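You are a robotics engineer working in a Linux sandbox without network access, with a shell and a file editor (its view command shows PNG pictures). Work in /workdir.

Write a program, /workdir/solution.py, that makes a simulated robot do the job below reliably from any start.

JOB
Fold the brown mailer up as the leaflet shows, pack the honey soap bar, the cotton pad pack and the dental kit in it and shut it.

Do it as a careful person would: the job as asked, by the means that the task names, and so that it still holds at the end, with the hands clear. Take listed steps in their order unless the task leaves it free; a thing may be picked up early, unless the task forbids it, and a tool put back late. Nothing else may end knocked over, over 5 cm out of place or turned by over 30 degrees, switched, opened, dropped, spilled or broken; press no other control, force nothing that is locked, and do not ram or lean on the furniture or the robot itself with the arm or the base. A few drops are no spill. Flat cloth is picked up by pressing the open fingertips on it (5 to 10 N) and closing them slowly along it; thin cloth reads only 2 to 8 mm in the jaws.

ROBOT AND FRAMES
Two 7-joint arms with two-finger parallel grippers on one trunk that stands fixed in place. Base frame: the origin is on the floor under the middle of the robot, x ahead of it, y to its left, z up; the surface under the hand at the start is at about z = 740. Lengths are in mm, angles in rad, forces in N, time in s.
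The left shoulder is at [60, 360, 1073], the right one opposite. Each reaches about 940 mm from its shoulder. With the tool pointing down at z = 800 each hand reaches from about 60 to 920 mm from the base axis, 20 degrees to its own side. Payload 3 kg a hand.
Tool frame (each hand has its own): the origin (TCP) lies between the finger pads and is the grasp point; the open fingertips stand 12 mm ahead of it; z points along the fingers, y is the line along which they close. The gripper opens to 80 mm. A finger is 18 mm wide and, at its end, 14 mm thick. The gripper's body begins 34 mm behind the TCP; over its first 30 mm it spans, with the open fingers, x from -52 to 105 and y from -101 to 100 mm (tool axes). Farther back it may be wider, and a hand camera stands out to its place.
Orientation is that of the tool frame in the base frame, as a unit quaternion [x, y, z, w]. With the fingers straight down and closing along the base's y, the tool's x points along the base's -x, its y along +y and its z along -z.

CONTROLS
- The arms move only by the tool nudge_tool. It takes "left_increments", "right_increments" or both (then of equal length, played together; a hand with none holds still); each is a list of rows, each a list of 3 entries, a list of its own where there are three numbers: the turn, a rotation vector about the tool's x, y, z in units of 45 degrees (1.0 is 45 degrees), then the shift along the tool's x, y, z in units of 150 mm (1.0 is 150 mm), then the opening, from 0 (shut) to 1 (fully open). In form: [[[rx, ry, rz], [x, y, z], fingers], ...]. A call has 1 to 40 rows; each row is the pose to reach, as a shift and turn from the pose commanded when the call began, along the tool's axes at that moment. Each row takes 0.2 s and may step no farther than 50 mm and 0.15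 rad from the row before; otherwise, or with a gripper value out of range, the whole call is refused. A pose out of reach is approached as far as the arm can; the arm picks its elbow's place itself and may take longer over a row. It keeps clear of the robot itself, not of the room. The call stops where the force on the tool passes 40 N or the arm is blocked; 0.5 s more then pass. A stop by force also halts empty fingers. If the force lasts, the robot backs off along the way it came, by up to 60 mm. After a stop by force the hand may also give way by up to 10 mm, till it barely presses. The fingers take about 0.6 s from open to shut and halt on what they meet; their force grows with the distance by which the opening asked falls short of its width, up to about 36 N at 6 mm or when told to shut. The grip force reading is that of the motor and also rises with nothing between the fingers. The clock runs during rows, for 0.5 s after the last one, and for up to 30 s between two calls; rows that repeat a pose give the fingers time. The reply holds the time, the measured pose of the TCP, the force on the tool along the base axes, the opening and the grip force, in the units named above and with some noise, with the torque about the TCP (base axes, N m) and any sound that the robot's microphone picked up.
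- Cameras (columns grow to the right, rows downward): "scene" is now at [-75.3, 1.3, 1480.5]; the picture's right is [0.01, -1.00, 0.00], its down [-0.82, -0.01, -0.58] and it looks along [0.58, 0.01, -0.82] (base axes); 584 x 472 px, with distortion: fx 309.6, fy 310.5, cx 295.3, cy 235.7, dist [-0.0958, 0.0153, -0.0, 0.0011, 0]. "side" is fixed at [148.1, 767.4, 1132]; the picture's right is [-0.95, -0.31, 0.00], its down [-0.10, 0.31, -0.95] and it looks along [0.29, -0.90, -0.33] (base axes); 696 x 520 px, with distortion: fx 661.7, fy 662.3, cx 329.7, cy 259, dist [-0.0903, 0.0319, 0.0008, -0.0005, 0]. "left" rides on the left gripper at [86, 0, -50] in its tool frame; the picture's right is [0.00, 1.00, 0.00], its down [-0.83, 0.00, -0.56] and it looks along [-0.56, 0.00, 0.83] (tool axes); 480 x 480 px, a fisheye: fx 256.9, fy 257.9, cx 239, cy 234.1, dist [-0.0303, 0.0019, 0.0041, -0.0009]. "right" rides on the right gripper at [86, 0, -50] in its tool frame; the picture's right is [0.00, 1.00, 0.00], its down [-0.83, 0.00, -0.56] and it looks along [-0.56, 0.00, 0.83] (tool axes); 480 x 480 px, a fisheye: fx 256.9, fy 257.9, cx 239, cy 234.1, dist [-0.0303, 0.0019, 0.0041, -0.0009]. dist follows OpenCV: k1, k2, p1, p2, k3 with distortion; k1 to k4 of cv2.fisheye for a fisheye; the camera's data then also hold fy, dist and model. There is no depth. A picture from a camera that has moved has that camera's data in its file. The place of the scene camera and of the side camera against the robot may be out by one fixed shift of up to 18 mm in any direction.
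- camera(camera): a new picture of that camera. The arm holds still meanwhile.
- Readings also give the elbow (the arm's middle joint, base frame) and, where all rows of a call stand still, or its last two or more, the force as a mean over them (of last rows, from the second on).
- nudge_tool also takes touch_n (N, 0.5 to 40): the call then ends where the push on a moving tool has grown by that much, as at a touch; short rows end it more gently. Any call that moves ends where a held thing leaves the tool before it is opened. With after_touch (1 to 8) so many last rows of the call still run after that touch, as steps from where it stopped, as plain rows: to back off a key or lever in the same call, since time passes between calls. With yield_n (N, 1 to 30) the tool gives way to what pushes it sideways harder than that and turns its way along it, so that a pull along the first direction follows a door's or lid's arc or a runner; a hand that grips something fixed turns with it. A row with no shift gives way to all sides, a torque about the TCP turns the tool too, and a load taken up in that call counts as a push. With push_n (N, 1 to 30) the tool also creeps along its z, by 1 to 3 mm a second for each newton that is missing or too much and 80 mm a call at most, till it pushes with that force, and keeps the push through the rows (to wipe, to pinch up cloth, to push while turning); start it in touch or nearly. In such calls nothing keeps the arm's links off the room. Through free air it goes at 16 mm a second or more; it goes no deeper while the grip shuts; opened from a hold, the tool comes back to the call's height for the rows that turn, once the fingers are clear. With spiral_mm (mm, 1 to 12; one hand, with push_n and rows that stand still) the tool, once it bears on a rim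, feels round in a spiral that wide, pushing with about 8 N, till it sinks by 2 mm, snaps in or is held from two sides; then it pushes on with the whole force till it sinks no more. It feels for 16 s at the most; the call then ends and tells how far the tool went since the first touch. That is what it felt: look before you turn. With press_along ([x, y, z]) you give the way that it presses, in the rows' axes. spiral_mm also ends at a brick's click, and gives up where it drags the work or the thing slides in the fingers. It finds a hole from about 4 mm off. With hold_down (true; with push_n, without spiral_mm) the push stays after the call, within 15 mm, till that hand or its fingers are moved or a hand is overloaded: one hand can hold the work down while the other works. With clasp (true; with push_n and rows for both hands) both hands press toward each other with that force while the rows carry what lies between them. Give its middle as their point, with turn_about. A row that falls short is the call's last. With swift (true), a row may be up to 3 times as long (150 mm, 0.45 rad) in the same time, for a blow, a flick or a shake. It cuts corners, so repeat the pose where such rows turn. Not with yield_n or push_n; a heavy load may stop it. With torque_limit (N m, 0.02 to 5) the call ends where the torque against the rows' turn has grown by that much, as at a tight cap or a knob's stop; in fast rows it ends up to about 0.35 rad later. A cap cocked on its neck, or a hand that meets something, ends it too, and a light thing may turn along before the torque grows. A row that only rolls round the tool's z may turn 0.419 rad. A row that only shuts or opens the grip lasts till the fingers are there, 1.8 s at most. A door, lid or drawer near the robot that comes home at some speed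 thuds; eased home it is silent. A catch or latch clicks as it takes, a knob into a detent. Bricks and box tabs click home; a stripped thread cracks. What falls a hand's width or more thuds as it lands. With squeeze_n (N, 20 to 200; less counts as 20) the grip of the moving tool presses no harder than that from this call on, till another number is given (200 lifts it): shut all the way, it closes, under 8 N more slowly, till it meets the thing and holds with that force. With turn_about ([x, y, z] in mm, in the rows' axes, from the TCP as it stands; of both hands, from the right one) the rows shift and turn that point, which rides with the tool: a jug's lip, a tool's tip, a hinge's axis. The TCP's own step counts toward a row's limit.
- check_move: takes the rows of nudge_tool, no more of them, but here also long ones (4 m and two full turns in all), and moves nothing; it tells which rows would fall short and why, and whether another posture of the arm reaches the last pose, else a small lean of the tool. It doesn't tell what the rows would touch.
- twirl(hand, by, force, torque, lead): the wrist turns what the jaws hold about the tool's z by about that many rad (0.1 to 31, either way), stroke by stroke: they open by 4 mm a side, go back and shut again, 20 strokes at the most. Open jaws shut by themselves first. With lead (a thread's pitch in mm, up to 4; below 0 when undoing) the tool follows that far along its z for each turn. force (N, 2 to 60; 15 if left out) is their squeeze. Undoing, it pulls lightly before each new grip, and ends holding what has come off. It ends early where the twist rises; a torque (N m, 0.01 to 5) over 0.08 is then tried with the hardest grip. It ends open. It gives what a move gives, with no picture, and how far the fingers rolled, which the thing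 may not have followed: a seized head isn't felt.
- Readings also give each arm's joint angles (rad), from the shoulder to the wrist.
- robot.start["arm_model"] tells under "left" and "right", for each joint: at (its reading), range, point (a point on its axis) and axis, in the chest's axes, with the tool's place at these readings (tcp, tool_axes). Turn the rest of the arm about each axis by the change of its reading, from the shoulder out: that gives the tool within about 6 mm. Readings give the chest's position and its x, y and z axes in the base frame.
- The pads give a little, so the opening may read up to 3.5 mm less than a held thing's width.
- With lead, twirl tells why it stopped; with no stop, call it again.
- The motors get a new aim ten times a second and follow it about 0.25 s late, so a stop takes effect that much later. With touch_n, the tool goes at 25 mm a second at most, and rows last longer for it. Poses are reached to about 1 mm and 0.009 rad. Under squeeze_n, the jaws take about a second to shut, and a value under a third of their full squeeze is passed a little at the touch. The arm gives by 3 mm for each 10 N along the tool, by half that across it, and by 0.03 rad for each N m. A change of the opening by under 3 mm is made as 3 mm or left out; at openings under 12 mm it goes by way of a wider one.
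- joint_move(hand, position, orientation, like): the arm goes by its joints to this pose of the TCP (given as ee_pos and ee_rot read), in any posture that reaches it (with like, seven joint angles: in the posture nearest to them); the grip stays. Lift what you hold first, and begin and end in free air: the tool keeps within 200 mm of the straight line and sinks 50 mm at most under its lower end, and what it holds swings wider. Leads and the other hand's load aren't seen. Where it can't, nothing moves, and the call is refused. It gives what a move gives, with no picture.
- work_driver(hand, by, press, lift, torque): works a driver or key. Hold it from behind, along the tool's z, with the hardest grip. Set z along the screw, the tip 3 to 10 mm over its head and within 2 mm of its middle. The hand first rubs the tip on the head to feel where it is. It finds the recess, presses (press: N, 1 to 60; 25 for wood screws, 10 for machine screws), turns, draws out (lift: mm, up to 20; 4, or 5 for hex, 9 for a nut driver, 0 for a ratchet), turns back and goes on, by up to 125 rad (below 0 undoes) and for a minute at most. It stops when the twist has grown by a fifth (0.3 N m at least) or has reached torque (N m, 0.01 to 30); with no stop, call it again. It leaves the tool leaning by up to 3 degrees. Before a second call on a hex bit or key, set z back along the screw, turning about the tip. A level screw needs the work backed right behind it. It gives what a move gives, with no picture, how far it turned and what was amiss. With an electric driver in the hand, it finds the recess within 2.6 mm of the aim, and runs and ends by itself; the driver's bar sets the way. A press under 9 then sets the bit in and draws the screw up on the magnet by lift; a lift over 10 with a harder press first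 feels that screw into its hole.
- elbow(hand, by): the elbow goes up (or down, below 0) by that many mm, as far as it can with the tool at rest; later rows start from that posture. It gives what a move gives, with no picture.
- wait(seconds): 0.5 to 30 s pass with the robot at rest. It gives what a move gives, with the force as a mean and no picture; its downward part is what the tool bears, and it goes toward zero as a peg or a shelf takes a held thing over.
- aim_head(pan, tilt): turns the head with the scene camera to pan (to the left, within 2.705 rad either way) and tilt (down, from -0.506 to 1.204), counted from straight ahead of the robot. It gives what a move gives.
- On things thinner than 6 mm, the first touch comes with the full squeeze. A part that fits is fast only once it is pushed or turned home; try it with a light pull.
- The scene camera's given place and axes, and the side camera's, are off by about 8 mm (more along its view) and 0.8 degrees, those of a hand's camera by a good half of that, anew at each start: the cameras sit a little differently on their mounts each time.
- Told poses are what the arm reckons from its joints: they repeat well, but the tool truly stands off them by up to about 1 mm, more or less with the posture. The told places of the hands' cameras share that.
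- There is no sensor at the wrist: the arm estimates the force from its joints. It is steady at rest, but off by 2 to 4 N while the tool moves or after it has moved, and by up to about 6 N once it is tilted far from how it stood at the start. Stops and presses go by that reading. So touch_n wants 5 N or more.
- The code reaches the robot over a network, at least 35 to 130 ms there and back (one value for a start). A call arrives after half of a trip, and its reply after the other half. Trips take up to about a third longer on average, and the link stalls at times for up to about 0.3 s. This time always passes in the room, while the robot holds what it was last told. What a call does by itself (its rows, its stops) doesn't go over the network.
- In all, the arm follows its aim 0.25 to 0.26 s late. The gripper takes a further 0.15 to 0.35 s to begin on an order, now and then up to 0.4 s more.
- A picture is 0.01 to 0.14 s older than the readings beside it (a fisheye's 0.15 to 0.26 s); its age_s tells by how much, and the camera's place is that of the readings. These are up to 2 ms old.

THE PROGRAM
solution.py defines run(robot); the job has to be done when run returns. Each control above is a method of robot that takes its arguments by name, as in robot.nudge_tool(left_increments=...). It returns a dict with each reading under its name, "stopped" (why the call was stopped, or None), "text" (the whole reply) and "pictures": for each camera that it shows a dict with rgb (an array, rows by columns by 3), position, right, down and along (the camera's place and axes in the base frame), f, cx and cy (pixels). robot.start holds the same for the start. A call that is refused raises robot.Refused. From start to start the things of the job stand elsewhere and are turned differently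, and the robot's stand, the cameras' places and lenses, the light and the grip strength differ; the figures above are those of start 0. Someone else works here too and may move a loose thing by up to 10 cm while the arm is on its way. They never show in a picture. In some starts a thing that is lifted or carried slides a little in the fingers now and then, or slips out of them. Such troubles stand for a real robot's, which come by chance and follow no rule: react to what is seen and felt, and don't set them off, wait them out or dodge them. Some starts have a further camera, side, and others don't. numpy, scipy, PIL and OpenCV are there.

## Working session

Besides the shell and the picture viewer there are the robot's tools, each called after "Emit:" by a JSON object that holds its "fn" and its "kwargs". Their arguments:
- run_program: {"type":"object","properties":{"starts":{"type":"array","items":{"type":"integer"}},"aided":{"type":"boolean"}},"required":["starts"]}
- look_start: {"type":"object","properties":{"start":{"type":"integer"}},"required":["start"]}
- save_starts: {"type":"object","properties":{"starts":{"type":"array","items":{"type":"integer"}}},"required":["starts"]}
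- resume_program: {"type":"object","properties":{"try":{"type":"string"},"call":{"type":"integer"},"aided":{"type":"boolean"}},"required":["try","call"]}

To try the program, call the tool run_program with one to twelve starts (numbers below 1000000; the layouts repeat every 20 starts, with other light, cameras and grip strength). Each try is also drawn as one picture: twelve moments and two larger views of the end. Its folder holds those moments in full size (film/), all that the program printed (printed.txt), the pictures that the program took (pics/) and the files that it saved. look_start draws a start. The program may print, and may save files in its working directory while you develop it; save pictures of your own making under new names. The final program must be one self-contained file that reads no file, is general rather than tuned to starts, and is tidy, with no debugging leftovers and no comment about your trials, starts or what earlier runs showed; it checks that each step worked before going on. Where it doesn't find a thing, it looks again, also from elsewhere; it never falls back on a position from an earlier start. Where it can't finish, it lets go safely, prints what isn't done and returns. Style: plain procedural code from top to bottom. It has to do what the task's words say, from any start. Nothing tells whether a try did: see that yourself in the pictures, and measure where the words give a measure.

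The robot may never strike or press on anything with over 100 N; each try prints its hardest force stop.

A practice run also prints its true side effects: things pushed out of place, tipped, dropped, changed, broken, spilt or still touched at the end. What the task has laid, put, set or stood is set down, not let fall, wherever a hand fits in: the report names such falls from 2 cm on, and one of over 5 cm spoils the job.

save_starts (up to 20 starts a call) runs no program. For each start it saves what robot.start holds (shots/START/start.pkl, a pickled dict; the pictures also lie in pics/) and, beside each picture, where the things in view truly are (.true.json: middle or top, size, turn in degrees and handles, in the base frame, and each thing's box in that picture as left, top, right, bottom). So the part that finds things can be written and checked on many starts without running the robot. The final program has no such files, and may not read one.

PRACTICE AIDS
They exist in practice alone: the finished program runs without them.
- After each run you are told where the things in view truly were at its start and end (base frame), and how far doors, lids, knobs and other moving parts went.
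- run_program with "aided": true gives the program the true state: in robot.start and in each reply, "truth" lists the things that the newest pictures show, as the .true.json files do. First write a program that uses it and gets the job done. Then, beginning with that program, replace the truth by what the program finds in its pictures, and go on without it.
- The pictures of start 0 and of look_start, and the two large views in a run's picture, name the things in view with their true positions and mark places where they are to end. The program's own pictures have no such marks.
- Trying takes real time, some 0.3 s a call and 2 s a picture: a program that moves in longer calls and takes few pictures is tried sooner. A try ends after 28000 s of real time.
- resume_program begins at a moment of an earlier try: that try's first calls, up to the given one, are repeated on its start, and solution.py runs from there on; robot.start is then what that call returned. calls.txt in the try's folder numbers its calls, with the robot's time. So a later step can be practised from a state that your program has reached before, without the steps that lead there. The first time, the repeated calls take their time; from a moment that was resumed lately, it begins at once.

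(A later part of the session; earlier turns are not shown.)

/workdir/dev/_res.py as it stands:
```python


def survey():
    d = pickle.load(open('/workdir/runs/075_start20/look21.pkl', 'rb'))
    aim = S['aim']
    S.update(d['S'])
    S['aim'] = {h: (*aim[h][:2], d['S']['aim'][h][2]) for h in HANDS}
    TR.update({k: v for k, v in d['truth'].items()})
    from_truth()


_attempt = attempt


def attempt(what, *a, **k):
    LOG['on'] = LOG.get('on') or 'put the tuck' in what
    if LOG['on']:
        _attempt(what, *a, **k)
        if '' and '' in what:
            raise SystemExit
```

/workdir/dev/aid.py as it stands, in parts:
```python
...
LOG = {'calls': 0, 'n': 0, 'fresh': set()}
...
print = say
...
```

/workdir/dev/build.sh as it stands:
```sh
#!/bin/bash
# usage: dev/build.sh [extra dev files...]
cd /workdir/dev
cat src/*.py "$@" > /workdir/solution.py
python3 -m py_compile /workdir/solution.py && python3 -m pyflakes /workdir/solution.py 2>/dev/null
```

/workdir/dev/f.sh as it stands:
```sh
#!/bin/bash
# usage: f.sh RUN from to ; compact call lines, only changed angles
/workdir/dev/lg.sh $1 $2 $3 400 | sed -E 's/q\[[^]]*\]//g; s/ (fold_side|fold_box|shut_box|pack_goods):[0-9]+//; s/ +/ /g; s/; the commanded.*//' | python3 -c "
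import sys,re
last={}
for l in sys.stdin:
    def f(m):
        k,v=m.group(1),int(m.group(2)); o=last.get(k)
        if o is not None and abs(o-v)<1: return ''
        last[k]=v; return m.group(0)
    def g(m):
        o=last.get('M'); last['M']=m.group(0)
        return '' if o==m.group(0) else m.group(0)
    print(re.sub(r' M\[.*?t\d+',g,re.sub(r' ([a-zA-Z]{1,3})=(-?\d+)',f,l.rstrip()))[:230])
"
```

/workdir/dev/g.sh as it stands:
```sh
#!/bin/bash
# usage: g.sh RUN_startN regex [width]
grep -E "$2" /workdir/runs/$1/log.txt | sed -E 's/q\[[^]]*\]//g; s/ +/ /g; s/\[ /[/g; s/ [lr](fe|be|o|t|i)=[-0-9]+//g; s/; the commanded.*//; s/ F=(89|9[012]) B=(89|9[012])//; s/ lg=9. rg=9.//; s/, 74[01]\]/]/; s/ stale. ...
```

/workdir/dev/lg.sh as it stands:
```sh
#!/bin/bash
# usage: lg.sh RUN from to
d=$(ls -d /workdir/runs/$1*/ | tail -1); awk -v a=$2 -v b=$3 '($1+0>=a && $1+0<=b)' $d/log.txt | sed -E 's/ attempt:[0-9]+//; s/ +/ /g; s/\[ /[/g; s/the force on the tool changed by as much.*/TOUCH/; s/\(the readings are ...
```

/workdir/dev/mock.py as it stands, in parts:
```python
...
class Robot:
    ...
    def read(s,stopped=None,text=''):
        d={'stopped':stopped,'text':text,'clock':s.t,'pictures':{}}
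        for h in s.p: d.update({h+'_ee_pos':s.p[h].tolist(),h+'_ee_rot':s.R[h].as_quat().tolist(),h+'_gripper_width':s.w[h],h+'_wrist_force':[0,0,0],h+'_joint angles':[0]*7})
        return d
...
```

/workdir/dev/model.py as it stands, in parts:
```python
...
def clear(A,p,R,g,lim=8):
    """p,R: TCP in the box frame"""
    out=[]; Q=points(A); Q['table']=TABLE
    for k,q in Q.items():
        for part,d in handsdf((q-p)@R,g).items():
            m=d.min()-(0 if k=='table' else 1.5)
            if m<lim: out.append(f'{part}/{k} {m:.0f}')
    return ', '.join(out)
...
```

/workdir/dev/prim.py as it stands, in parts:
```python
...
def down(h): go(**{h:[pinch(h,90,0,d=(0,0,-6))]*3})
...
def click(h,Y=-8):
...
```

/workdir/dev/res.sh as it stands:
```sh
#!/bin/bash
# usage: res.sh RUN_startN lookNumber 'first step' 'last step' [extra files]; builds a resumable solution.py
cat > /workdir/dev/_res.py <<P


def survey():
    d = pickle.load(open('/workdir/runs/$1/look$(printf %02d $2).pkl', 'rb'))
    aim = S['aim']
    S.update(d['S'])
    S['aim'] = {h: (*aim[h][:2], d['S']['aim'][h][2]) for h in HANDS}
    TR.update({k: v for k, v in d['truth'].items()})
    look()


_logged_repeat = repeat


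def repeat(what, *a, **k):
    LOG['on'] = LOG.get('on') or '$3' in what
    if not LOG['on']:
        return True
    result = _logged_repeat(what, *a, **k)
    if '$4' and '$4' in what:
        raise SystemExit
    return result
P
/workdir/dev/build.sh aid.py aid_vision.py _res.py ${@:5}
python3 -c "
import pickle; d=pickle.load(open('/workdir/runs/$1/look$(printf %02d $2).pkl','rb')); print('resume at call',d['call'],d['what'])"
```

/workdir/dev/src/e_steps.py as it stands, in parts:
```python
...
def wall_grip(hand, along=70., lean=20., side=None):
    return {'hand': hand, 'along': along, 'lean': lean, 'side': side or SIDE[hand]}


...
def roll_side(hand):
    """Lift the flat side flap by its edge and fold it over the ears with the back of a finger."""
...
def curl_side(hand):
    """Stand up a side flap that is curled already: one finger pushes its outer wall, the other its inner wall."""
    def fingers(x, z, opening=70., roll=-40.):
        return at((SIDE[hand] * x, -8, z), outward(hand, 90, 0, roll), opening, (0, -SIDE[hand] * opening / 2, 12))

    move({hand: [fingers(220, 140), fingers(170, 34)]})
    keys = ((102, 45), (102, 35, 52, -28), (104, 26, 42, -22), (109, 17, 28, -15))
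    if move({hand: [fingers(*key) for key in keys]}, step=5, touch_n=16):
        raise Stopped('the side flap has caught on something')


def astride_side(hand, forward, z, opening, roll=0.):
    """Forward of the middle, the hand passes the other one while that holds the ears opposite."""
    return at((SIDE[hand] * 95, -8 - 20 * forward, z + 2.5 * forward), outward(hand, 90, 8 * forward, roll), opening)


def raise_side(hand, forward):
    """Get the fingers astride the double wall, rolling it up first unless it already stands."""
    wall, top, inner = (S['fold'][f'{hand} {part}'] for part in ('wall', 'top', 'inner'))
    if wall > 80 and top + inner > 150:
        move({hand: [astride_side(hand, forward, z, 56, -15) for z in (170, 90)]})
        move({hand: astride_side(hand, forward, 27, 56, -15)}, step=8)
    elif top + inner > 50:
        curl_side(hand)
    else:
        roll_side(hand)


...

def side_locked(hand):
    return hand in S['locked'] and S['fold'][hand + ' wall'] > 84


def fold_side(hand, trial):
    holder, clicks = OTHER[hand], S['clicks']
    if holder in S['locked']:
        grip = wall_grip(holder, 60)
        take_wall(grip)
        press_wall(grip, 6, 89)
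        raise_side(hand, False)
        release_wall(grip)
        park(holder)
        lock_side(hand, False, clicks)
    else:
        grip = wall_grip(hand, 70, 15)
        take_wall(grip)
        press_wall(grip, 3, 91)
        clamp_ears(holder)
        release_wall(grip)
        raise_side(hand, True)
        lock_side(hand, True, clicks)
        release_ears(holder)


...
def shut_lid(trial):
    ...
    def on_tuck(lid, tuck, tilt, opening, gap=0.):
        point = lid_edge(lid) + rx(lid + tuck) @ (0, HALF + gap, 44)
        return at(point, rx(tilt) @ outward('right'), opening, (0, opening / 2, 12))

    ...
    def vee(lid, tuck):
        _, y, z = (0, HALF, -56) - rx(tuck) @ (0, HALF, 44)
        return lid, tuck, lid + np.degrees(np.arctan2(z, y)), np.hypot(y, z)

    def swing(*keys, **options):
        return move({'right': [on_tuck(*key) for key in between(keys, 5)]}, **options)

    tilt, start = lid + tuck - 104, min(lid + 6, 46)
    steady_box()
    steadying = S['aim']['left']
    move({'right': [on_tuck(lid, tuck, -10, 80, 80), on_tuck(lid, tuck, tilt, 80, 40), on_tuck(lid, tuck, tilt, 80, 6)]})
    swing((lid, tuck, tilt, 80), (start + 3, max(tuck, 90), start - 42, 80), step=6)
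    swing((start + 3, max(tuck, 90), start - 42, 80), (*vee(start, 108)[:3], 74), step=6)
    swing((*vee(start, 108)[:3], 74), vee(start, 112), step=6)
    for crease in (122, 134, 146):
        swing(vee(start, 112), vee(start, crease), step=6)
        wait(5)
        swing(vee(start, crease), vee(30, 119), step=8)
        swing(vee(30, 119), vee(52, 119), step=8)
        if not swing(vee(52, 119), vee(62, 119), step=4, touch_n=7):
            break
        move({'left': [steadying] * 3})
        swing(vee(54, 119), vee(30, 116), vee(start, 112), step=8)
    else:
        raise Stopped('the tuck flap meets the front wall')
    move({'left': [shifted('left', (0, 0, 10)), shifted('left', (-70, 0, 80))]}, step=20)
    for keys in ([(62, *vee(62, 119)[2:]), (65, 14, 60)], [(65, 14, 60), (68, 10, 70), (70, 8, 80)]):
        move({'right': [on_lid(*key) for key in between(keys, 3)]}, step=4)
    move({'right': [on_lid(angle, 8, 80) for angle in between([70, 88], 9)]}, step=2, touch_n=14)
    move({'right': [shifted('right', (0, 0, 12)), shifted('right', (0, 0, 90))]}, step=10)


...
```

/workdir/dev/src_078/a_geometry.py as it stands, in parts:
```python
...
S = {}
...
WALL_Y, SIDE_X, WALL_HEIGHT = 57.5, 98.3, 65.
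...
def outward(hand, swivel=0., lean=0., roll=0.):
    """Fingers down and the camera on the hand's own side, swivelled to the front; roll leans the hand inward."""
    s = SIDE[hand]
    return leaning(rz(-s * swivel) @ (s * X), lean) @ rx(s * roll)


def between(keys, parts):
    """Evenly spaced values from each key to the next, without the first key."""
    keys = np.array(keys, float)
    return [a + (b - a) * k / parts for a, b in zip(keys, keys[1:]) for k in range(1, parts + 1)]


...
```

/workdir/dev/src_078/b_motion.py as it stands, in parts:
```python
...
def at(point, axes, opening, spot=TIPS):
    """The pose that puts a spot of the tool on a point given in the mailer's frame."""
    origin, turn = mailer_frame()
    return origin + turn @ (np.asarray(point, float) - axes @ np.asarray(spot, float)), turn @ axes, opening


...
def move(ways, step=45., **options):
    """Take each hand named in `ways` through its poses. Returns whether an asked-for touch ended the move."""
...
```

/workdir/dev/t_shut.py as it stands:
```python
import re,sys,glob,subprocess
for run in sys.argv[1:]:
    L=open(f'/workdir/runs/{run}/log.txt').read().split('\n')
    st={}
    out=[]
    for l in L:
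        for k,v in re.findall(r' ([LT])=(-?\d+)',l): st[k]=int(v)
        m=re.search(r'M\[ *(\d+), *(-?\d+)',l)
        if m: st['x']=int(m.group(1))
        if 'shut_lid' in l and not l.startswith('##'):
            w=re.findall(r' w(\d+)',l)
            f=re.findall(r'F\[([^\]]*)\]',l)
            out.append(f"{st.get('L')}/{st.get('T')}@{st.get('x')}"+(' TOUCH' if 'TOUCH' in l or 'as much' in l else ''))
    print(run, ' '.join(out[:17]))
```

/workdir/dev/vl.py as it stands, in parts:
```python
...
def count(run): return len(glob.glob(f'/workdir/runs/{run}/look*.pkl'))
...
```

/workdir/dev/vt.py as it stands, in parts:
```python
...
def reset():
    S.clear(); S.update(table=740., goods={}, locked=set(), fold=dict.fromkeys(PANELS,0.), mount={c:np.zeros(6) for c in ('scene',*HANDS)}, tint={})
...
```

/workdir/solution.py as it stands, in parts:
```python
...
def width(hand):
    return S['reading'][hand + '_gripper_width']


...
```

```bash
cd /workdir; python3 - <<'E'
p='dev/src/e_steps.py'; s=open(p).read()
def rep(a,b):
    global s
    assert s.count(a)==1,(s.count(a),a)
    s=s.replace(a,b)
rep("""        return move({'right': [on_tuck(*key) for key in between(keys, 5)]}, **options)""",
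"""        return move({'right': [on_tuck(*key) for key in between(keys, 5)], 'left': steadying}, **options)""")
rep("""        swing(vee(start, crease), vee(30, 119), step=8)
        swing(vee(30, 119), vee(52, 119), step=8)
""","""        swing(vee(start, crease), halfway, vee(52, 119), step=8)
""")
rep("""        move({'left': [steadying] * 3})
        swing(vee(54, 119), vee(30, 116), vee(start, 112), step=8)
""","""        swing(vee(54, 119), halfway, vee(start, 112), step=8)
""")
rep("""    steadying = S['aim']['left']
""","""    steadying, halfway = S['aim']['left'], vee((start + 52) / 2, 119)
""")
open(p,'w').write(s)
E
dev/build.sh; timeout 500 python3 dev/mock.py 2>&1 | tail -3
cat > dev/t_clear2.py <<'E'
import sys; sys.path.insert(0,'/workdir/dev')
from vt import *
import model as Mo
from kin import *
reset(); S['table']=0.; S['place']=np.zeros(3)
box={'F':90,'B':90,'lfe':90,'lbe':90,'rfe':90,'rbe':90,'lo':90,'lt':90,'li':90,'ro':90,'rt':90,'ri':90,'lw':92,'rw':92}
for L in (5,30,62):
    p,R,g=at((-SIDE_X-3,0,WALL_HEIGHT+1),outward('left',0,40),64)
    print(L,Mo.clear({**box,'L':L,'T':110},p,R,g,lim=15))
A={'F':88,'B':90,'lfe':90,'lbe':90,'rfe':92,'rbe':92}
def fingers(x,z,opening=70.,roll=-40.): return at((x,-8,z),outward('right',90,0,roll),opening,(0,-opening/2,12))
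for key,st in (((220,140),(51,41,68)),((170,34),(51,41,68)),((170,34),(41,43,74)),((133,40),(52,41,68)),((102,45),(88,41,68)),((102,35,52,-28),(88,41,68)),((104,26,42,-22),(88,62,76)),((109,17,28,-15),(88,85,82))):
    print(key,st,Mo.clear({**A,'ro':st[0],'rt':st[1],'ri':st[2]},*fingers(*key),lim=6))
E
python3 dev/t_clear2.py
```

```text
The mailer is folded, packed and shut.
5 f-/F 12, f+/B 12, f+/L 13, f-/lfe 4, f+/lbe 4, f+/lo 0, f-/lo 0, f+/lt 0, f-/lt 0, f+/li 4, f-/li 4, f+/lw 6, bbox/lw 14
30 f-/F 12, f+/B 12, f+/L 10, bbox/L 13, f-/lfe 4, f+/lbe 4, f+/lo 0, f-/lo 0, f+/lt 0, f-/lt 0, f+/li 4, f-/li 4, f+/lw 6, bbox/lw 13
62 f-/F 12, f+/B 12, f+/L 6, f-/T 13, f-/lfe 4, f+/lbe 4, f+/lo 0, f-/lo 0, f+/lt 0, f-/lt 0, f+/li 4, f-/li 4, f+/lw 6, f-/lw 7
(220, 140) (51, 41, 68) 
(170, 34) (51, 41, 68) 
(170, 34) (41, 43, 74) 
(133, 40) (52, 41, 68) f-/ro 2, f-/rt 3, f+/ri 4
(102, 45) (88, 41, 68) f-/ro 1
(102, 35, 52, -28) (88, 41, 68) f-/ro 1, f+/ri -1
(104, 26, 42, -22) (88, 62, 76) f-/ro 3, f+/ri 1
(109, 17, 28, -15) (88, 85, 82) f+/rfe 1, body/rfe 3, f+/rbe 4, f+/ro 6, body/ro -1, f+/rt -1, body/rt -1, f+/ri -1, body/ri -0
```

```bash
cd /workdir; dev/res.sh 078_start69 9 'lock the right side' ''
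```

```text
resume at call 193 lock the right side
```

Emit:
{"fn": "resume_program", "kwargs": {"try": "078_start69", "call": 193, "aided": true}}

```text
start 69: the program ran to its end; ended at 1152 s after 240 calls; force stops 0; side effects: none; picture: runs/079_start69/film.png
truly, at the start (base frame, mm): brown mailer middle [530.0, -153.0, 741.0], turned -162.0 degrees; honey soap bar middle [510.0, 265.0, 753.0], turned 152.0 degrees; brown mailer inside top [531.0, -157.0, 743.0], turned -162.0 degrees; cotton pad pack middle [459.0, 200.0, 752.0], turned 146.0 degrees; dental kit middle [414.0, 141.0, 752.0], turned 140.0 degrees; brown mailer back wall middle [558.0, -239.0, 741.0], turned to -0.0 degrees (shut 90.0, open 0.0); brown mailer right back ear middle [443.0, -275.0, 741.0], turned to 0.0 degrees (shut 90.0, open 0.0); brown mailer lid middle [585.0, -322.0, 741.0], turned to -0.0 degrees (shut 90.0, open 0.0); brown mailer right outer wall middle [405.0, -194.0, 741.0], turned to -0.0 degrees (shut 90.0, open 0.0); brown mailer right lid wing middle [480.0, -357.0, 741.0], turned to 0.0 degrees (shut 90.0, open 0.0); brown mailer right wall top middle [371.0, -205.0, 741.0], turned to 0.0 degrees (shut 90.0, open 0.0); brown mailer left back ear middle [672.0, -200.0, 741.0], turned to 0.0 degrees (shut 90.0, open 0.0); brown mailer front wall middle [502.0, -68.0, 741.0], turned to 0.0 degrees (shut 90.0, open 0.0); brown mailer left lid wing middle [691.0, -288.0, 741.0], turned to 0.0 degrees (shut 90.0, open 0.0); brown mailer right inner wall middle [338.0, -216.0, 741.0], turned to 0.0 degrees (shut 90.0, open 0.0); brown mailer left outer wall middle [654.0, -112.0, 741.0], turned to -0.0 degrees (shut 90.0, open 0.0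)
truly, at the end (base frame, mm): brown mailer middle [434.0, -117.0, 741.0], turned -87.0 degrees; honey soap bar middle [464.0, -78.0, 752.0], turned -87.0 degrees; brown mailer inside top [438.0, -117.0, 743.0], turned -87.0 degrees; cotton pad pack middle [465.0, -156.0, 751.0], turned -89.0 degrees; dental kit middle [427.0, -115.0, 751.0], turned -88.0 degrees; brown mailer left wall top middle [428.0, -22.0, 807.0], turned to 89.1 degrees (shut 90.0, open 0.0); brown mailer right wall top middle [439.0, -212.0, 807.0], turned to 88.2 degrees (shut 90.0, open 0.0); brown mailer left outer wall middle [428.0, -18.0, 774.0], turned to 89.6 degrees (shut 90.0, open 0.0); brown mailer right front ear middle [407.0, -214.0, 773.0], turned to 89.5 degrees (shut 90.0, open 0.0); brown mailer right outer wall middle [439.0, -215.0, 774.0], turned to 89.6 degrees (shut 90.0, open 0.0); brown mailer left lid wing middle [429.0, -31.0, 780.0], turned to 93.8 degrees (shut 90.0, open 0.0); brown mailer right lid wing middle [440.0, -203.0, 780.0], turned to 91.7 degrees (shut 90.0, open 0.0); brown mailer left front ear middle [396.0, -24.0, 773.0], turned to 89.5 degrees (shut 90.0, open 0.0); brown mailer left inner wall middle [428.0, -26.0, 775.0], turned to 90.3 degrees (shut 90.0, open 0.0); brown mailer right inner wall middle [439.0, -208.0, 775.0], turned to 91.2 degrees (shut 90.0, open 0.0); brown mailer left back ear middle [459.0, -20.0, 772.0], turned to 89.5 degrees (shut 90.0, open 0.0)
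truly, parts that move: brown mailer back wall turns from 90 (shut) to 0 (open) degrees: -0 at the start, -0 to 137.9 on the way, 91.1 at the end; brown mailer right back ear turns from 90 (shut) to 0 (open) degrees: 0 at the start, 0 to 160.9 on the way, 89.5 at the end; brown mailer lid turns from 90 (shut) to 0 (open) degrees: -0 at the start, -73.6 to 91.3 on the way, 91.3 at the end; brown mailer right outer wall turns from 90 (shut) to 0 (open) degrees: -0 at the start, -0 to 90.4 on the way, 89.6 at the end; brown mailer right lid wing turns from 90 (shut) to 0 (open) degrees: 0 at the start, -1.8 to 154.6 on the way, 91.7 at the end; brown mailer right wall top turns from 90 (shut) to 0 (open) degrees: 0 at the start, 0 to 88.4 on the way, 88.2 at the end; brown mailer left back ear turns from 90 (shut) to 0 (open) degrees: 0 at the start, -0.5 to 159.4 on the way, 89.5 at the end; brown mailer front wall turns from 90 (shut) to 0 (open) degrees: 0 at the start, -38.1 to 120.4 on the way, 89.3 at the end
```

```bash
cd /workdir; dev/g.sh 079_start69 '^##|!!' 200 | cut -c1-190; dev/f.sh 079_start69 208 222; python3 dev/t_shut.py 079_start69
```

```text
## LOOK1 c4 t546 start: F=87 B=91 M[495, -190] y-86 t0 err[0.2 1. ]y0.2 ri-8 q 0.94 
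17 t587 curl_side:1135 raise_side:1151 fold_side:1198 |l [-98 -1 10] F[4 -1 -1] w2.8 |r [93 -8 26] F[-1 0 2] w28 F=89 B=79 M[491, -194, 742] y-89 t0 !! row 25 (right hand):  changed by as mu
## Broken off (lock the right side): the side flap has caught on something.
## LOOK2 c27 t606 lock the right side: F=68 B=78 M[491, -195] y-87 t0 err[0.4 0.7]y-0.5 q 0.94 
50 t675 lock_side:1171 fold_side:1199 |l [-99 0 9] F[1 -2 8] w2.9 |r [95 -27 26] F[2 0 0] w13.4 F=89 B=87 M[489, -196] y-89 t0 !! heard: click, click
## LOOK3 c56 t684 lock the right side: F=89 B=87 M[489, -192, 742] y-90 t0 err[0.1 0. ]y-0.0 q 0.95 
## LOOK4 c68 t715 crease the left side: F=90 B=88 M[489, -192] y-90 t0 err[0.9 0.1]y-0.1 q 0.95 
83 t756 lock_side:1168 fold_side:1191 |l [-96 -8 25] F[1 1 -2] w9.4 M[489, -192, 742] y-90 t0 !! heard: click, click
## LOOK5 c91 t771 lock the left side: M[489, -192] y-90 t0 err[0.9 0.5]y-0.5 q 0.95 
## LOOK6 c107 t813 bend the lid back: L=-42 T=52 M[440, -179] y-86 t0 err[0.9 1.3]y0.0 q 0.98 soap[-438 101 13]y58t0 pad[-377 45 12]y52t0 kit[-321 -4 12]y46t0
## LOOK10 c127 t854 pack the honey soap bar: L=-42 T=52 M[440, -179] y-86 t0 err[0.8 1.3]y-0.0 q 0.98 soap[-34 32 12]y0t0 pad[-377 45 12]y52t0 kit[-321 -4 12]y46t0
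140 t884 set_down:1402 pack:1426 |l [34 17 29] F[1 0 -1] w56 L=-42 T=52 M[441, -179] y-85 t0 !! row 6 (left hand):  changed by as much as was asked
## LOOK14 c146 t893 pack the cotton pad pack: L=-42 T=52 M[441, -179] y-85 t0 err[0.9 1.4]y-0.6 q 0.98 soap[-38 32 12]y0t0 pad[38 32 11]y-1t0 kit[-321 1 12]y45t0
## LOOK18 c165 t933 pack the dental kit: L=-42 T=52 M[441, -179] y-85 t0 err[0.9 1.4]y-0.6 q 0.98 soap[-38 32 12]y0t0 pad[38 33 11]y-1t0 kit[-4 -6 11]y1t0
## LOOK19 c175 t954 move the mailer: L=-42 T=52 M[440, -119] y-86 t0 err[0.5 1.2]y-0.3 q 0.97 
## LOOK20 c187 t994 fold the right wing: L=-43 T=41 rg=92 M[440, -118] y-86 t0 err[0.6 0.7]y-0.4 q 0.96 
## LOOK21 c199 t1033 fold the left wing: L=-43 T=41 M[440, -118] y-86 t0 err[1. 0.9]y-0.4 q 0.96 
## LOOK22 c211 t1079 raise the lid: L=5 T=69 M[439, -115] y-87 t0 err[0.8 1.1]y0.3 q 0.97 soap[-37 31 12]y1t0 pad[39 29 11]y-1t0 kit[-2 -7 11]y-1t0
214 t1091 touch_down:269 steady_box:1295 shut_lid:1322 |l [-102 0 66] F[2 -1 0] w63 L=5 T=69 M[439, -115] y-87 t0 !! row 12 (left hand):  changed by as much as was asked
## LOOK23 c232 t1128 put the tuck flap in: L=86 T=94 M[433, -117] y-87 t0 err[0.5 1.3]y0.1 lg-17 rg-31 q 0.99 soap[-37 33 12]y0t0 pad[41 30 11]y-2t0 kit[-2 -6 11]y-1t0
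234 t1137 press_lid:1348 |r [0 -42 65] F[2 1 3] w59 L=91 T=88 M[434, -117] y-87 t0 !! row 18 (right hand):  changed by as much as was asked
## LOOK24 c240 t1152 press the lid home: L=91 T=88 M[434, -117] y-87 t0 err[0.3 0.3]y0.2 lg-16 rg-32 q 0.98 soap[-37 32 12]y0t0 pad[41 29 11]y-2t0 kit[-2 -7 11]y-1t0
## The mailer is folded, packed and shut.
208 t1079 views_from:611 look:620 look:1650 F=91 B=91 L=5 T=69 lfe=90 lbe=90 lo=90 lt=89 li=90 lg=94 rfe=90 rbe=90 ro=90 rt=88 ri=91 rg=92 M[439, -115, 741] y-87 t0
212 t1084 settle:298
213 t1088 steady_box:1294 shut_lid:1322 |l [-102 0 71] F[3 -1 -1] w63
214 t1091 touch_down:269 steady_box:1295 shut_lid:1322 |l [-102 0 66] F[2 -1 0] w63 !! stopped in row 12 (left hand): TOUCH
215 t1092 steady_box:1296 shut_lid:1322 |l [-102 0 66] F[2 -2 6] w63
216 t1095 shut_lid:1324 |l [-102 1 65] F[2 -1 5] w63 |r [0 40 177] F[2 1 0] w78
217 t1098 swing:1319 shut_lid:1325 |l [-102 1 65] F[2 -1 5] w63 |r [0 20 144] F[3 2 0] w78 L=14 T=92
218 t1100 swing:1319 shut_lid:1326 |l [-102 1 65] F[2 -1 6] w63 |r [0 26 135] F[3 1 2] w76 B=90 L=12 T=107
219 t1101 swing:1319 shut_lid:1327 |l [-102 1 65] F[2 -1 6] w63 |r [0 22 137] F[2 1 1] w60 T=112
220 t1103 swing:1319 shut_lid:1329 |l [-102 1 65] F[2 -1 6] w63 |r [0 24 134] F[3 0 2] w52 T=122
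221 t1108 shut_lid:1330 |l [-102 1 65] F[2 -1 6] w63 |r [0 24 134] F[3 0 2] w52
222 t1112 swing:1319 shut_lid:1331 |l [-102 0 64] F[1 -2 3] w63 |r [0 -13 98] F[1 0 4] w55 B=91 L=48 T=121 M[439, -116, 741] y-87 t0
079_start69 5/69@439 5/69@439 TOUCH 5/69@439 5/69@439 14/92@439 12/107@439 12/112@439 12/122@439 12/122@439 48/121@439 58/122@439 58/122@439 62/111@438 64/105@434 86/94@433 86/94@433
```

```bash
cd /workdir; dev/f.sh 079_start69 5 18 | cut -c1-200; dev/f.sh 079_start69 28 52 | cut -c1-200; dev/f.sh 079_start69 74 80 | cut -c1-200
```

```text
5 t551 settle:298 F=87 B=91 lfe=87 lbe=88 rfe=90 rbe=89 ro=52 rt=40 ri=71 M[495, -190, 741] y-86 t0
6 t554 settle:298
7 t557 take_wall:830 |r [67 -65 37] F[-1 -2 6] w56 F=68 B=79 rfe=91 ro=43 rt=42 ri=77 M[496, -191, 741] y-85 t0
8 t559 take_wall:831 |r [66 -64 36] F[1 0 6] w2.8 F=77 B=71 rfe=93 rbe=95 ro=48 rt=40 ri=71 M[498, -197, 742] y-86 t0
9 t561 take_wall:834 |r [67 -57 37] F[1 0 5] w2.8 F=90 B=72 ro=46 rt=41 ri=74 M[498, -198, 742] y-86 t0
10 t562 press_wall:838 |r [67 -56 37] F[2 -1 10] w2.8 M[498, -198, 741] y-86 t0
11 t566 clamp_ears:1093 |l [-100 10 22] F[2 -1 0] w40 |r [67 -56 37] F[3 0 9] w2.8 F=91 ri=75
12 t568 clamp_ears:1094 |l [-99 9 16] F[1 -4 5] w40 |r [67 -56 37] F[3 0 9] w2.8 lbe=90
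13 t571 clamp_ears:1095 |l [-99 0 9] F[2 2 7] w40 |r [67 -56 37] F[3 -1 10] w2.8 F=90
14 t572 clamp_ears:1096 |l [-99 0 9] F[3 3 9] w3.6 |r [67 -56 37] F[3 -1 10] w2.8 lfe=77 lbe=79
15 t576 release_wall:843 |l [-98 -1 10] F[1 -1 11] w2.8 |r [67 -81 112] F[1 -1 1] w56 F=89 B=79 lfe=84 lbe=80 rt=40 ri=71 M[492, -193, 742] y-88 t0
16 t581 curl_side:1133 raise_side:1151 |l [-98 -1 10] F[2 -1 11] w2.8 |r [143 -8 56] F[2 1 0] w68 ro=42 M[492, -193, 742] y-89 t0
17 t587 curl_side:1135 raise_side:1151 |l [-98 -1 10] F[4 -1 -1] w2.8 |r [93 -8 26] F[-1 0 2] w28 rfe=91 rbe=89 ro=89 rt=52 ri=108 M[491, -194, 742] y-89 t0 !! stopped in row 25 (right hand): TOUCH
18 t589 withdraw:318 |l [-99 -1 10] F[1 -1 1] w27 |r [92 -8 26] F[-1 -1 4] w28 B=80 lfe=83 rfe=90 ri=107 M[491, -194, 741] y-89 t0
28 t615 take_wall:830 |r [66 -64 34] F[3 -1 1] w56 F=68 B=78 lfe=82 lbe=80 rfe=84 rbe=89 ro=42 rt=40 ri=73 M[491, -196, 741] y-87 t0
29 t618 take_wall:831 |r [66 -64 35] F[3 -1 3] w2.8 F=78 B=75 ri=72 M[493, -199, 741] y-87 t0
30 t619 take_wall:834 |r [66 -58 36] F[4 0 3] w2.8 F=90 rfe=86 ro=43 rt=41 ri=75 M[492, -199, 741] y-87 t0
31 t621 press_wall:838 |r [66 -57 36] F[3 -2 10] w2.8 F=91 rfe=87 ri=76
32 t625 clamp_ears:1093 |l [-101 14 23] F[2 0 0] w40 |r [66 -57 36] F[2 -2 13] w2.8 rfe=88
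33 t627 clamp_ears:1094 |l [-100 12 16] F[1 -3 5] w40 |r [66 -57 36] F[3 -2 12] w2.8 lbe=81
34 t629 clamp_ears:1095 |l [-100 0 8] F[1 1 5] w40 |r [66 -57 36] F[3 -2 12] w2.8 lbe=80
35 t631 clamp_ears:1096 |l [-100 0 8] F[2 0 5] w3.2 |r [66 -57 36] F[2 -3 13] w2.8 lfe=81 lbe=81
36 t635 release_wall:843 |l [-99 0 9] F[1 -2 8] w2.9 |r [67 -81 111] F[1 -1 -1] w56 F=89 B=87 lfe=83 lbe=83 rt=40 ri=71 M[491, -198, 741] y-88 t0
37 t640 curl_side:1133 raise_side:1151 |l [-99 0 9] F[1 -2 8] w3.0 |r [143 -8 55] F[2 2 1] w68 lbe=82
38 t645 curl_side:1135 raise_side:1151 |l [-99 0 9] F[2 -1 7] w2.9 |r [93 -7 24] F[-3 -3 11] w28 lfe=85 lbe=85 rfe=89 ro=89 rt=64 ri=100 M[491, -196, 741] y-88 t0
39 t648 lock_side:1159 |l [-99 0 9] F[2 -1 7] w2.9 |r [95 -28 27] F[0 1 3] w25 lfe=84 lbe=84 rfe=90 rbe=90 rt=61 ri=108 M[489, -197, 741] y-90 t0
40 t650 lock_side:1161 |l [-99 0 9] F[1 -1 8] w2.9 |r [94 -28 27] F[1 0 0] w9.1 lfe=85 lbe=85 ro=90 rt=62 ri=118 M[489, -196, 741] y-89 t0
41 t652 lock_side:1167 |l [-99 0 9] F[1 -2 8] w2.9 |r [94 -28 27] F[-1 -1 0] w14.3 rt=61 ri=115
42 t654 lock_side:1168 |l [-99 0 9] F[1 -2 8] w2.8 |r [94 -28 27] F[0 2 0] w9.2 lfe=86 ri=118
43 t658 lock_side:1169 |l [-99 0 9] F[1 -2 8] w2.9 |r [94 -28 26] F[-1 0 11] w9.3 lfe=85 rt=66 ri=114
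44 t660 lock_side:1170 |l [-99 0 9] F[1 -2 8] w2.9 |r [94 -28 26] F[0 0 7] w13.3 rt=70 ri=108
45 t663 lock_side:1171 |l [-99 0 9] F[1 -2 8] w2.9 |r [94 -28 26] F[0 1 1] w13.5 rt=69
46 t664 lock_side:1167 |l [-99 0 9] F[1 -2 8] w2.9 |r [94 -28 26] F[0 1 1] w13.5 rt=67 ri=109
47 t667 lock_side:1168 |l [-99 0 9] F[1 -2 8] w2.9 |r [94 -28 26] F[0 2 1] w9.3 ri=113
48 t671 lock_side:1169 |l [-99 0 9] F[1 -2 8] w2.9 |r [95 -28 26] F[0 1 8] w9.4 rt=72 ri=108
49 t672 lock_side:1170 |l [-99 0 9] F[1 -2 8] w2.9 |r [94 -28 26] F[1 1 4] w13.4 rt=74 ri=105
50 t675 lock_side:1171 |l [-99 0 9] F[1 -2 8] w2.9 |r [95 -27 26] F[2 0 0] w13.4 rt=88 ri=91 !! heard: click, click
51 t678 lock_side:1175 |l [-99 0 9] F[1 -2 8] w2.9 |r [96 -27 111] F[1 -1 -1] w48
52 t681 release_ears:1103 |l [-151 1 90] F[2 1 -1] w40 |r [95 -27 111] F[1 0 0] w48 lfe=83 lbe=83 M[489, -192, 742] y-90 t0
74 t732 roll_side:1119 raise_side:1153 |l [-226 -8 84] F[1 0 -1] w64 |r [55 -59 36] F[4 -1 18] w2.8 F=89 B=88 lfe=87 lbe=86 lo=49 lt=3 li=3 rfe=90 rbe=90 ro=90 rt=88 ri=91 M[489, -192, 742] y-90 t0
75 t735 roll_side:1120 raise_side:1153 |l [-155 -8 96] F[1 0 0] w80 |r [55 -59 36] F[3 0 18] w2.8 lfe=89 lo=85 lt=6 li=6
76 t740 roll_side:1124 raise_side:1153 |l [-108 -8 17] F[0 -2 5] w80 |r [55 -59 36] F[3 0 18] w2.8 lfe=90 lbe=90 lo=89 lt=98 li=53 M[489, -192, 741] y-90 t0
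77 t742 roll_side:1125 raise_side:1153 |l [-95 -10 22] F[3 -4 4] w29 |r [52 -59 37] F[-2 0 16] w2.8 lbe=89 lt=96 li=66 M[488, -189, 741] y-90 t0
78 t746 release_wall:843 |l [-97 -8 22] F[1 -2 5] w28 |r [55 -58 116] F[1 0 0] w56 lbe=90 lt=98 li=63 M[489, -187, 741] y-90 t0
79 t748 park:288 |l [-97 -8 22] F[2 -2 5] w28 lbe=89
80 t750 lock_side:1159 |l [-96 -8 25] F[0 1 -2] w24 M[490, -186, 741] y-90 t0
```

```bash
cd /workdir; python3 - <<'E'
p='dev/src/e_steps.py'; s=open(p).read()
def rep(a,b):
    global s
    assert s.count(a)==1,(s.count(a),a)
    s=s.replace(a,b)
rep("(109, 17, 28, -15))","(109, 22, 30, -15))")
a=s.index("def raise_side("); b=s.index("def side_locked(")
s=s[:a]+'''def curled(hand):
    return S['fold'][hand + ' top'] + S['fold'][hand + ' inner'] > 50


def raise_side(hand, forward):
    """Get the fingers astride the double wall, rolling it up first unless it already stands."""
    if not curled(hand):
        roll_side(hand)
    elif S['fold'][hand + ' wall'] < 80:
        curl_side(hand)
    else:
        move({hand: [astride_side(hand, forward, z, 56, -15) for z in (170, 90)]})
        move({hand: astride_side(hand, forward, 27, 56, -15)}, step=8)


def lock_side(hand, forward, clicks):
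    """Close on the double wall till its tabs stand over their slots, and press on its top till they click."""
    astride = partial(astride_side, hand, forward)
    move({hand: [astride(25, 28, -15), astride(25, 24)]}, step=4)
    for attempt in range(4):
        if attempt:
            # The top crease is bent home with the inner wall slack, since its spring may keep the tabs out.
            move({hand: [astride(25, 34)] * 4 + [astride(13, 34)] * 4 + [astride(25, 34), astride(25, 24)]}, step=2)
        for _ in range(7):
            move({hand: [astride(25, 0)] * 5}, squeeze_n=200)
            if width(hand) < 12:
                break
            # The pad grips the inner wall's edge; opening a little lets it slide down.
            move({hand: [astride(25, width(hand) + 5)] * 3})
        move({hand: [astride(25, 14)] * 4})
        move({hand: [astride(25, 0)] * 7}, squeeze_n=20)
        move({hand: [astride(18, 0)] * 3 + [astride(15, 0)] * 3 + [astride(22, 0)] * 2}, step=1.5)
        move({hand: [astride(23, 13)] * 4})
        move({hand: [astride(16, 13)] * 3 + [astride(25, 13)]}, step=2)
        if S['clicks'] > clicks:
            S['locked'].add(hand)
            break
    move({hand: [astride(25, 14)] + [astride(26, 48)] * 3 + [astride(45, 48, -10), astride(110, 48, -10)]})


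'''+s[b:]
rep("grip = wall_grip(hand, 70, 15)","grip = wall_grip(hand, 70, 0 if curled(hand) else 15)")
open(p,'w').write(s)
E
cat > dev/_inj.py <<'E'


_lock_side = lock_side


def lock_side(hand, forward, clicks):
    start = LOG.setdefault('first place', None)
    target = {(452, -193): 'right', (459, -182): 'left'}
    for (x, y), h in target.items():
        if h == hand and np.hypot(LOG['p0'][0] - x, LOG['p0'][1] - y) < 6 and not LOG.get('injected'):
            LOG['injected'] = True
            move({hand: [astride_side(hand, forward, 26, 48, -15)] * 3 + [astride_side(hand, forward, z, 48, -10) for z in (45, 110)]})
            return
    _lock_side(hand, forward, clicks)


_fold_box = fold_box


def fold_box():
    LOG['p0'] = S['place'].copy()
    _fold_box()
E
dev/build.sh; timeout 500 python3 dev/mock.py 2>&1 | tail -1; dev/build.sh aid.py aid_vision.py _inj.py; grep -n "^LOG" solution.py
```

```text
The mailer is folded, packed and shut.
1535:LOG = {'calls': 0, 'n': 0, 'fresh': set()}
1629:LOG['shots'], LOG['what'] = [], ['start']
```

Emit:
{"fn": "run_program", "kwargs": {"starts": [82,83,84,87,88,92,94,95,96,97,98,99], "aided": true}}

```text
start 82: the program ran to its end; ended at 958 s after 368 calls; force stops 2, the hardest at 40 N; side effects: none; picture: runs/080_start82/film.png
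truly, at the start (base frame, mm): brown mailer middle [403.0, -296.0, 741.0], turned -85.0 degrees; honey soap bar middle [514.0, 89.0, 753.0], turned 104.0 degrees; brown mailer inside top [407.0, -296.0, 743.0], turned -85.0 degrees; cotton pad pack middle [431.0, 82.0, 752.0], turned 98.0 degrees; dental kit middle [357.0, 77.0, 752.0], turned 92.0 degrees; brown mailer right back ear middle [502.0, -408.0, 741.0], turned to 0.0 degrees (shut 90.0, open 0.0); brown mailer back wall middle [492.0, -288.0, 741.0], turned to -0.0 degrees (shut 90.0, open 0.0); brown mailer right lid wing middle [591.0, -390.0, 741.0], turned to 0.0 degrees (shut 90.0, open 0.0); brown mailer lid middle [580.0, -280.0, 741.0], turned to -0.0 degrees (shut 90.0, open 0.0); brown mailer right outer wall middle [415.0, -427.0, 741.0], turned to -0.0 degrees (shut 90.0, open 0.0); brown mailer right wall top middle [418.0, -463.0, 741.0], turned to 0.0 degrees (shut 90.0, open 0.0); brown mailer tuck flap middle [665.0, -272.0, 741.0], turned to -0.0 degrees (shut 90.0, open 0.0); brown mailer right inner wall middle [422.0, -498.0, 741.0], turned to 0.0 degrees (shut 90.0, open 0.0); brown mailer left back ear middle [480.0, -168.0, 741.0], turned to 0.0 degrees (shut 90.0, open 0.0); brown mailer left lid wing middle [570.0, -169.0, 741.0], turned to 0.0 degrees (shut 90.0, open 0.0); brown mailer right front ear middle [326.0, -425.0, 741.0], turned to -0.0 degrees (shut 90.0, open 0.0)
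truly, at the end (base frame, mm): brown mailer middle [430.0, -129.0, 741.0], turned -87.0 degrees; honey soap bar middle [461.0, -89.0, 752.0], turned 93.0 degrees; brown mailer inside top [434.0, -128.0, 743.0], turned -87.0 degrees; cotton pad pack middle [463.0, -166.0, 751.0], turned 92.0 degrees; dental kit middle [423.0, -125.0, 751.0], turned 93.0 degrees; brown mailer left wall top middle [426.0, -33.0, 807.0], turned to 85.0 degrees (shut 90.0, open 0.0); brown mailer right wall top middle [434.0, -224.0, 807.0], turned to 82.9 degrees (shut 90.0, open 0.0); welcome goods tray middle [439.0, 83.0, 744.0], turned 94.0 degrees; brown mailer left outer wall middle [426.0, -30.0, 774.0], turned to 89.6 degrees (shut 90.0, open 0.0); brown mailer right front ear middle [402.0, -225.0, 773.0], turned to 89.5 degrees (shut 90.0, open 0.0); brown mailer right outer wall middle [435.0, -227.0, 774.0], turned to 89.6 degrees (shut 90.0, open 0.0); brown mailer left lid wing middle [427.0, -43.0, 780.0], turned to 93.0 degrees (shut 90.0, open 0.0); brown mailer right lid wing middle [435.0, -215.0, 780.0], turned to 90.0 degrees (shut 90.0, open 0.0); brown mailer left front ear middle [394.0, -35.0, 773.0], turned to 89.5 degrees (shut 90.0, open 0.0); brown mailer left inner wall middle [426.0, -37.0, 775.0], turned to 94.4 degrees (shut 90.0, open 0.0); brown mailer right inner wall middle [434.0, -220.0, 775.0], turned to 96.5 degrees (shut 90.0, open 0.0)
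truly, parts that move: brown mailer right back ear turns from 90 (shut) to 0 (open) degrees: 0 at the start, 0 to 159.2 on the way, 89.5 at the end; brown mailer back wall turns from 90 (shut) to 0 (open) degrees: -0 at the start, -0 to 137.8 on the way, 91.1 at the end; brown mailer right lid wing turns from 90 (shut) to 0 (open) degrees: 0 at the start, -0.8 to 152.2 on the way, 90 at the end; brown mailer lid turns from 90 (shut) to 0 (open) degrees: -0 at the start, -73.8 to 91.3 on the way, 91.3 at the end; brown mailer right outer wall turns from 90 (shut) to 0 (open) degrees: -0 at the start, -0 to 90.4 on the way, 89.6 at the end; brown mailer right wall top turns from 90 (shut) to 0 (open) degrees: 0 at the start, 0 to 90.7 on the way, 82.9 at the end; brown mailer tuck flap turns from 90 (shut) to 0 (open) degrees: -0 at the start, -1.1 to 121.6 on the way, 88.3 at the end; brown mailer right inner wall turns from 90 (shut) to 0 (open) degrees: 0 at the start, 0 to 110.5 on the way, 96.5 at the end

start 83: the program ran to its end; ended at 877 s after 325 calls; force stops 0; side effects: none; picture: runs/080_start83/film.png
truly, at the start (base frame, mm): brown mailer middle [557.0, -254.0, 741.0], turned -83.0 degrees; honey soap bar middle [725.0, 81.0, 753.0], turned 105.0 degrees; brown mailer inside top [561.0, -253.0, 743.0], turned -83.0 degrees; cotton pad pack middle [642.0, 73.0, 752.0], turned 99.0 degrees; dental kit middle [568.0, 66.0, 752.0], turned 93.0 degrees; brown mailer right outer wall middle [573.0, -384.0, 741.0], turned to -0.0 degrees (shut 90.0, open 0.0); brown mailer right front ear middle [484.0, -384.0, 741.0], turned to -0.0 degrees (shut 90.0, open 0.0); brown mailer right wall top middle [578.0, -419.0, 741.0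], turned to 0.0 degrees (shut 90.0, open 0.0); brown mailer right inner wall middle [582.0, -454.0, 741.0], turned to 0.0 degrees (shut 90.0, open 0.0); brown mailer right back ear middle [660.0, -362.0, 741.0], turned to 0.0 degrees (shut 90.0, open 0.0); brown mailer front wall middle [468.0, -265.0, 741.0], turned to 0.0 degrees (shut 90.0, open 0.0); brown mailer back wall middle [647.0, -243.0, 741.0], turned to -0.0 degrees (shut 90.0, open 0.0); brown mailer left inner wall middle [532.0, -53.0, 741.0], turned to 0.0 degrees (shut 90.0, open 0.0); brown mailer right lid wing middle [748.0, -342.0, 741.0], turned to 0.0 degrees (shut 90.0, open 0.0); welcome goods tray middle [650.0, 74.0, 744.0], turned 95.0 degrees; brown mailer left wall top middle [537.0, -88.0, 741.0], turned to 0.0 degrees (shut 90.0, open 0.0)
truly, at the end (base frame, mm): brown mailer middle [455.0, -129.0, 741.0], turned -86.0 degrees; honey soap bar middle [480.0, -88.0, 752.0], turned 95.0 degrees; brown mailer inside top [459.0, -128.0, 743.0], turned -86.0 degrees; cotton pad pack middle [488.0, -167.0, 751.0], turned 94.0 degrees; dental kit middle [443.0, -123.0, 751.0], turned 98.0 degrees; brown mailer left wall top middle [449.0, -34.0, 807.0], turned to 88.6 degrees (shut 90.0, open 0.0); brown mailer right wall top middle [462.0, -224.0, 807.0], turned to 88.0 degrees (shut 90.0, open 0.0); brown mailer left outer wall middle [448.0, -30.0, 774.0], turned to 89.6 degrees (shut 90.0, open 0.0); brown mailer right front ear middle [430.0, -226.0, 773.0], turned to 89.5 degrees (shut 90.0, open 0.0); brown mailer right outer wall middle [462.0, -227.0, 774.0], turned to 89.6 degrees (shut 90.0, open 0.0); brown mailer left lid wing middle [450.0, -43.0, 780.0], turned to 93.2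 degrees (shut 90.0, open 0.0); brown mailer right lid wing middle [463.0, -214.0, 780.0], turned to 93.9 degrees (shut 90.0, open 0.0); brown mailer left inner wall middle [449.0, -38.0, 775.0], turned to 90.8 degrees (shut 90.0, open 0.0); brown mailer left front ear middle [416.0, -36.0, 773.0], turned to 89.5 degrees (shut 90.0, open 0.0); brown mailer right inner wall middle [462.0, -220.0, 775.0], turned to 91.4 degrees (shut 90.0, open 0.0); brown mailer left back ear middle [480.0, -32.0, 772.0], turned to 89.5 degrees (shut 90.0, open 0.0)
truly, parts that move: brown mailer right outer wall turns from 90 (shut) to 0 (open) degrees: -0 at the start, -0 to 90.3 on the way, 89.6 at the end; brown mailer right front ear turns from 90 (shut) to 0 (open) degrees: -0 at the start, -0 to 159.7 on the way, 89.5 at the end; brown mailer right wall top turns from 90 (shut) to 0 (open) degrees: 0 at the start, 0 to 97.7 on the way, 88 at the end; brown mailer right inner wall turns from 90 (shut) to 0 (open) degrees: 0 at the start, 0 to 111 on the way, 91.4 at the end; brown mailer right back ear turns from 90 (shut) to 0 (open) degrees: 0 at the start, 0 to 160.6 on the way, 89.5 at the end; brown mailer front wall turns from 90 (shut) to 0 (open) degrees: 0 at the start, -36.5 to 121.1 on the way, 89.4 at the end; brown mailer back wall turns from 90 (shut) to 0 (open) degrees: -0 at the start, -0 to 137.4 on the way, 90.9 at the end; brown mailer left inner wall turns from 90 (shut) to 0 (open) degrees: 0 at the start, 0 to 104.9 on the way, 90.8 at the end

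start 84: the program ran to its end; ended at 897 s after 327 calls; force stops 0; side effects: none; picture: runs/080_start84/film.png
truly, at the start (base frame, mm): brown mailer middle [509.0, -272.0, 741.0], turned -71.0 degrees; honey soap bar middle [676.0, 138.0, 753.0], turned 124.0 degrees; brown mailer inside top [513.0, -270.0, 743.0], turned -71.0 degrees; cotton pad pack middle [599.0, 104.0, 752.0], turned 117.0 degrees; dental kit middle [532.0, 75.0, 752.0], turned 111.0 degrees; welcome goods tray middle [607.0, 108.0, 744.0], turned 114.0 degrees; brown mailer right outer wall middle [552.0, -395.0, 741.0], turned to -0.0 degrees (shut 90.0, open 0.0); brown mailer front wall middle [424.0, -301.0, 741.0], turned to 0.0 degrees (shut 90.0, open 0.0); brown mailer back wall middle [594.0, -242.0, 741.0], turned to -0.0 degrees (shut 90.0, open 0.0); brown mailer right front ear middle [465.0, -415.0, 741.0], turned to -0.0 degrees (shut 90.0, open 0.0); brown mailer right back ear middle [632.0, -356.0, 741.0], turned to 0.0 degrees (shut 90.0, open 0.0); brown mailer right wall top middle [564.0, -429.0, 741.0], turned to 0.0 degrees (shut 90.0, open 0.0); brown mailer right inner wall middle [575.0, -463.0, 741.0], turned to 0.0 degrees (shut 90.0, open 0.0); brown mailer left outer wall middle [466.0, -148.0, 741.0], turned to -0.0 degrees (shut 90.0, open 0.0); brown mailer left front ear middle [385.0, -187.0, 741.0], turned to -0.0 degrees (shut 90.0, open 0.0); brown mailer left back ear middle [553.0, -129.0, 741.0], turned to 0.0 degrees (shut 90.0, open 0.0)
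truly, at the end (base frame, mm): brown mailer middle [428.0, -129.0, 741.0], turned -85.0 degrees; honey soap bar middle [458.0, -91.0, 752.0], turned 95.0 degrees; brown mailer inside top [432.0, -129.0, 743.0], turned -85.0 degrees; cotton pad pack middle [463.0, -168.0, 751.0], turned 93.0 degrees; dental kit middle [420.0, -127.0, 751.0], turned 95.0 degrees; brown mailer left wall top middle [420.0, -35.0, 807.0], turned to 88.3 degrees (shut 90.0, open 0.0); brown mailer right wall top middle [437.0, -224.0, 807.0], turned to 88.9 degrees (shut 90.0, open 0.0); brown mailer right front ear middle [405.0, -227.0, 773.0], turned to 89.5 degrees (shut 90.0, open 0.0); brown mailer left outer wall middle [419.0, -31.0, 774.0], turned to 89.6 degrees (shut 90.0, open 0.0); brown mailer right outer wall middle [437.0, -228.0, 774.0], turned to 89.6 degrees (shut 90.0, open 0.0); brown mailer left lid wing middle [422.0, -43.0, 780.0], turned to 90.8 degrees (shut 90.0, open 0.0); brown mailer right lid wing middle [437.0, -215.0, 780.0], turned to 92.9 degrees (shut 90.0, open 0.0); brown mailer left inner wall middle [420.0, -38.0, 775.0], turned to 91.1 degrees (shut 90.0, open 0.0); brown mailer left front ear middle [388.0, -38.0, 773.0], turned to 89.5 degrees (shut 90.0, open 0.0); brown mailer right inner wall middle [436.0, -220.0, 775.0], turned to 90.5 degrees (shut 90.0, open 0.0); brown mailer left back ear middle [451.0, -32.0, 772.0], turned to 89.5 degrees (shut 90.0, open 0.0)
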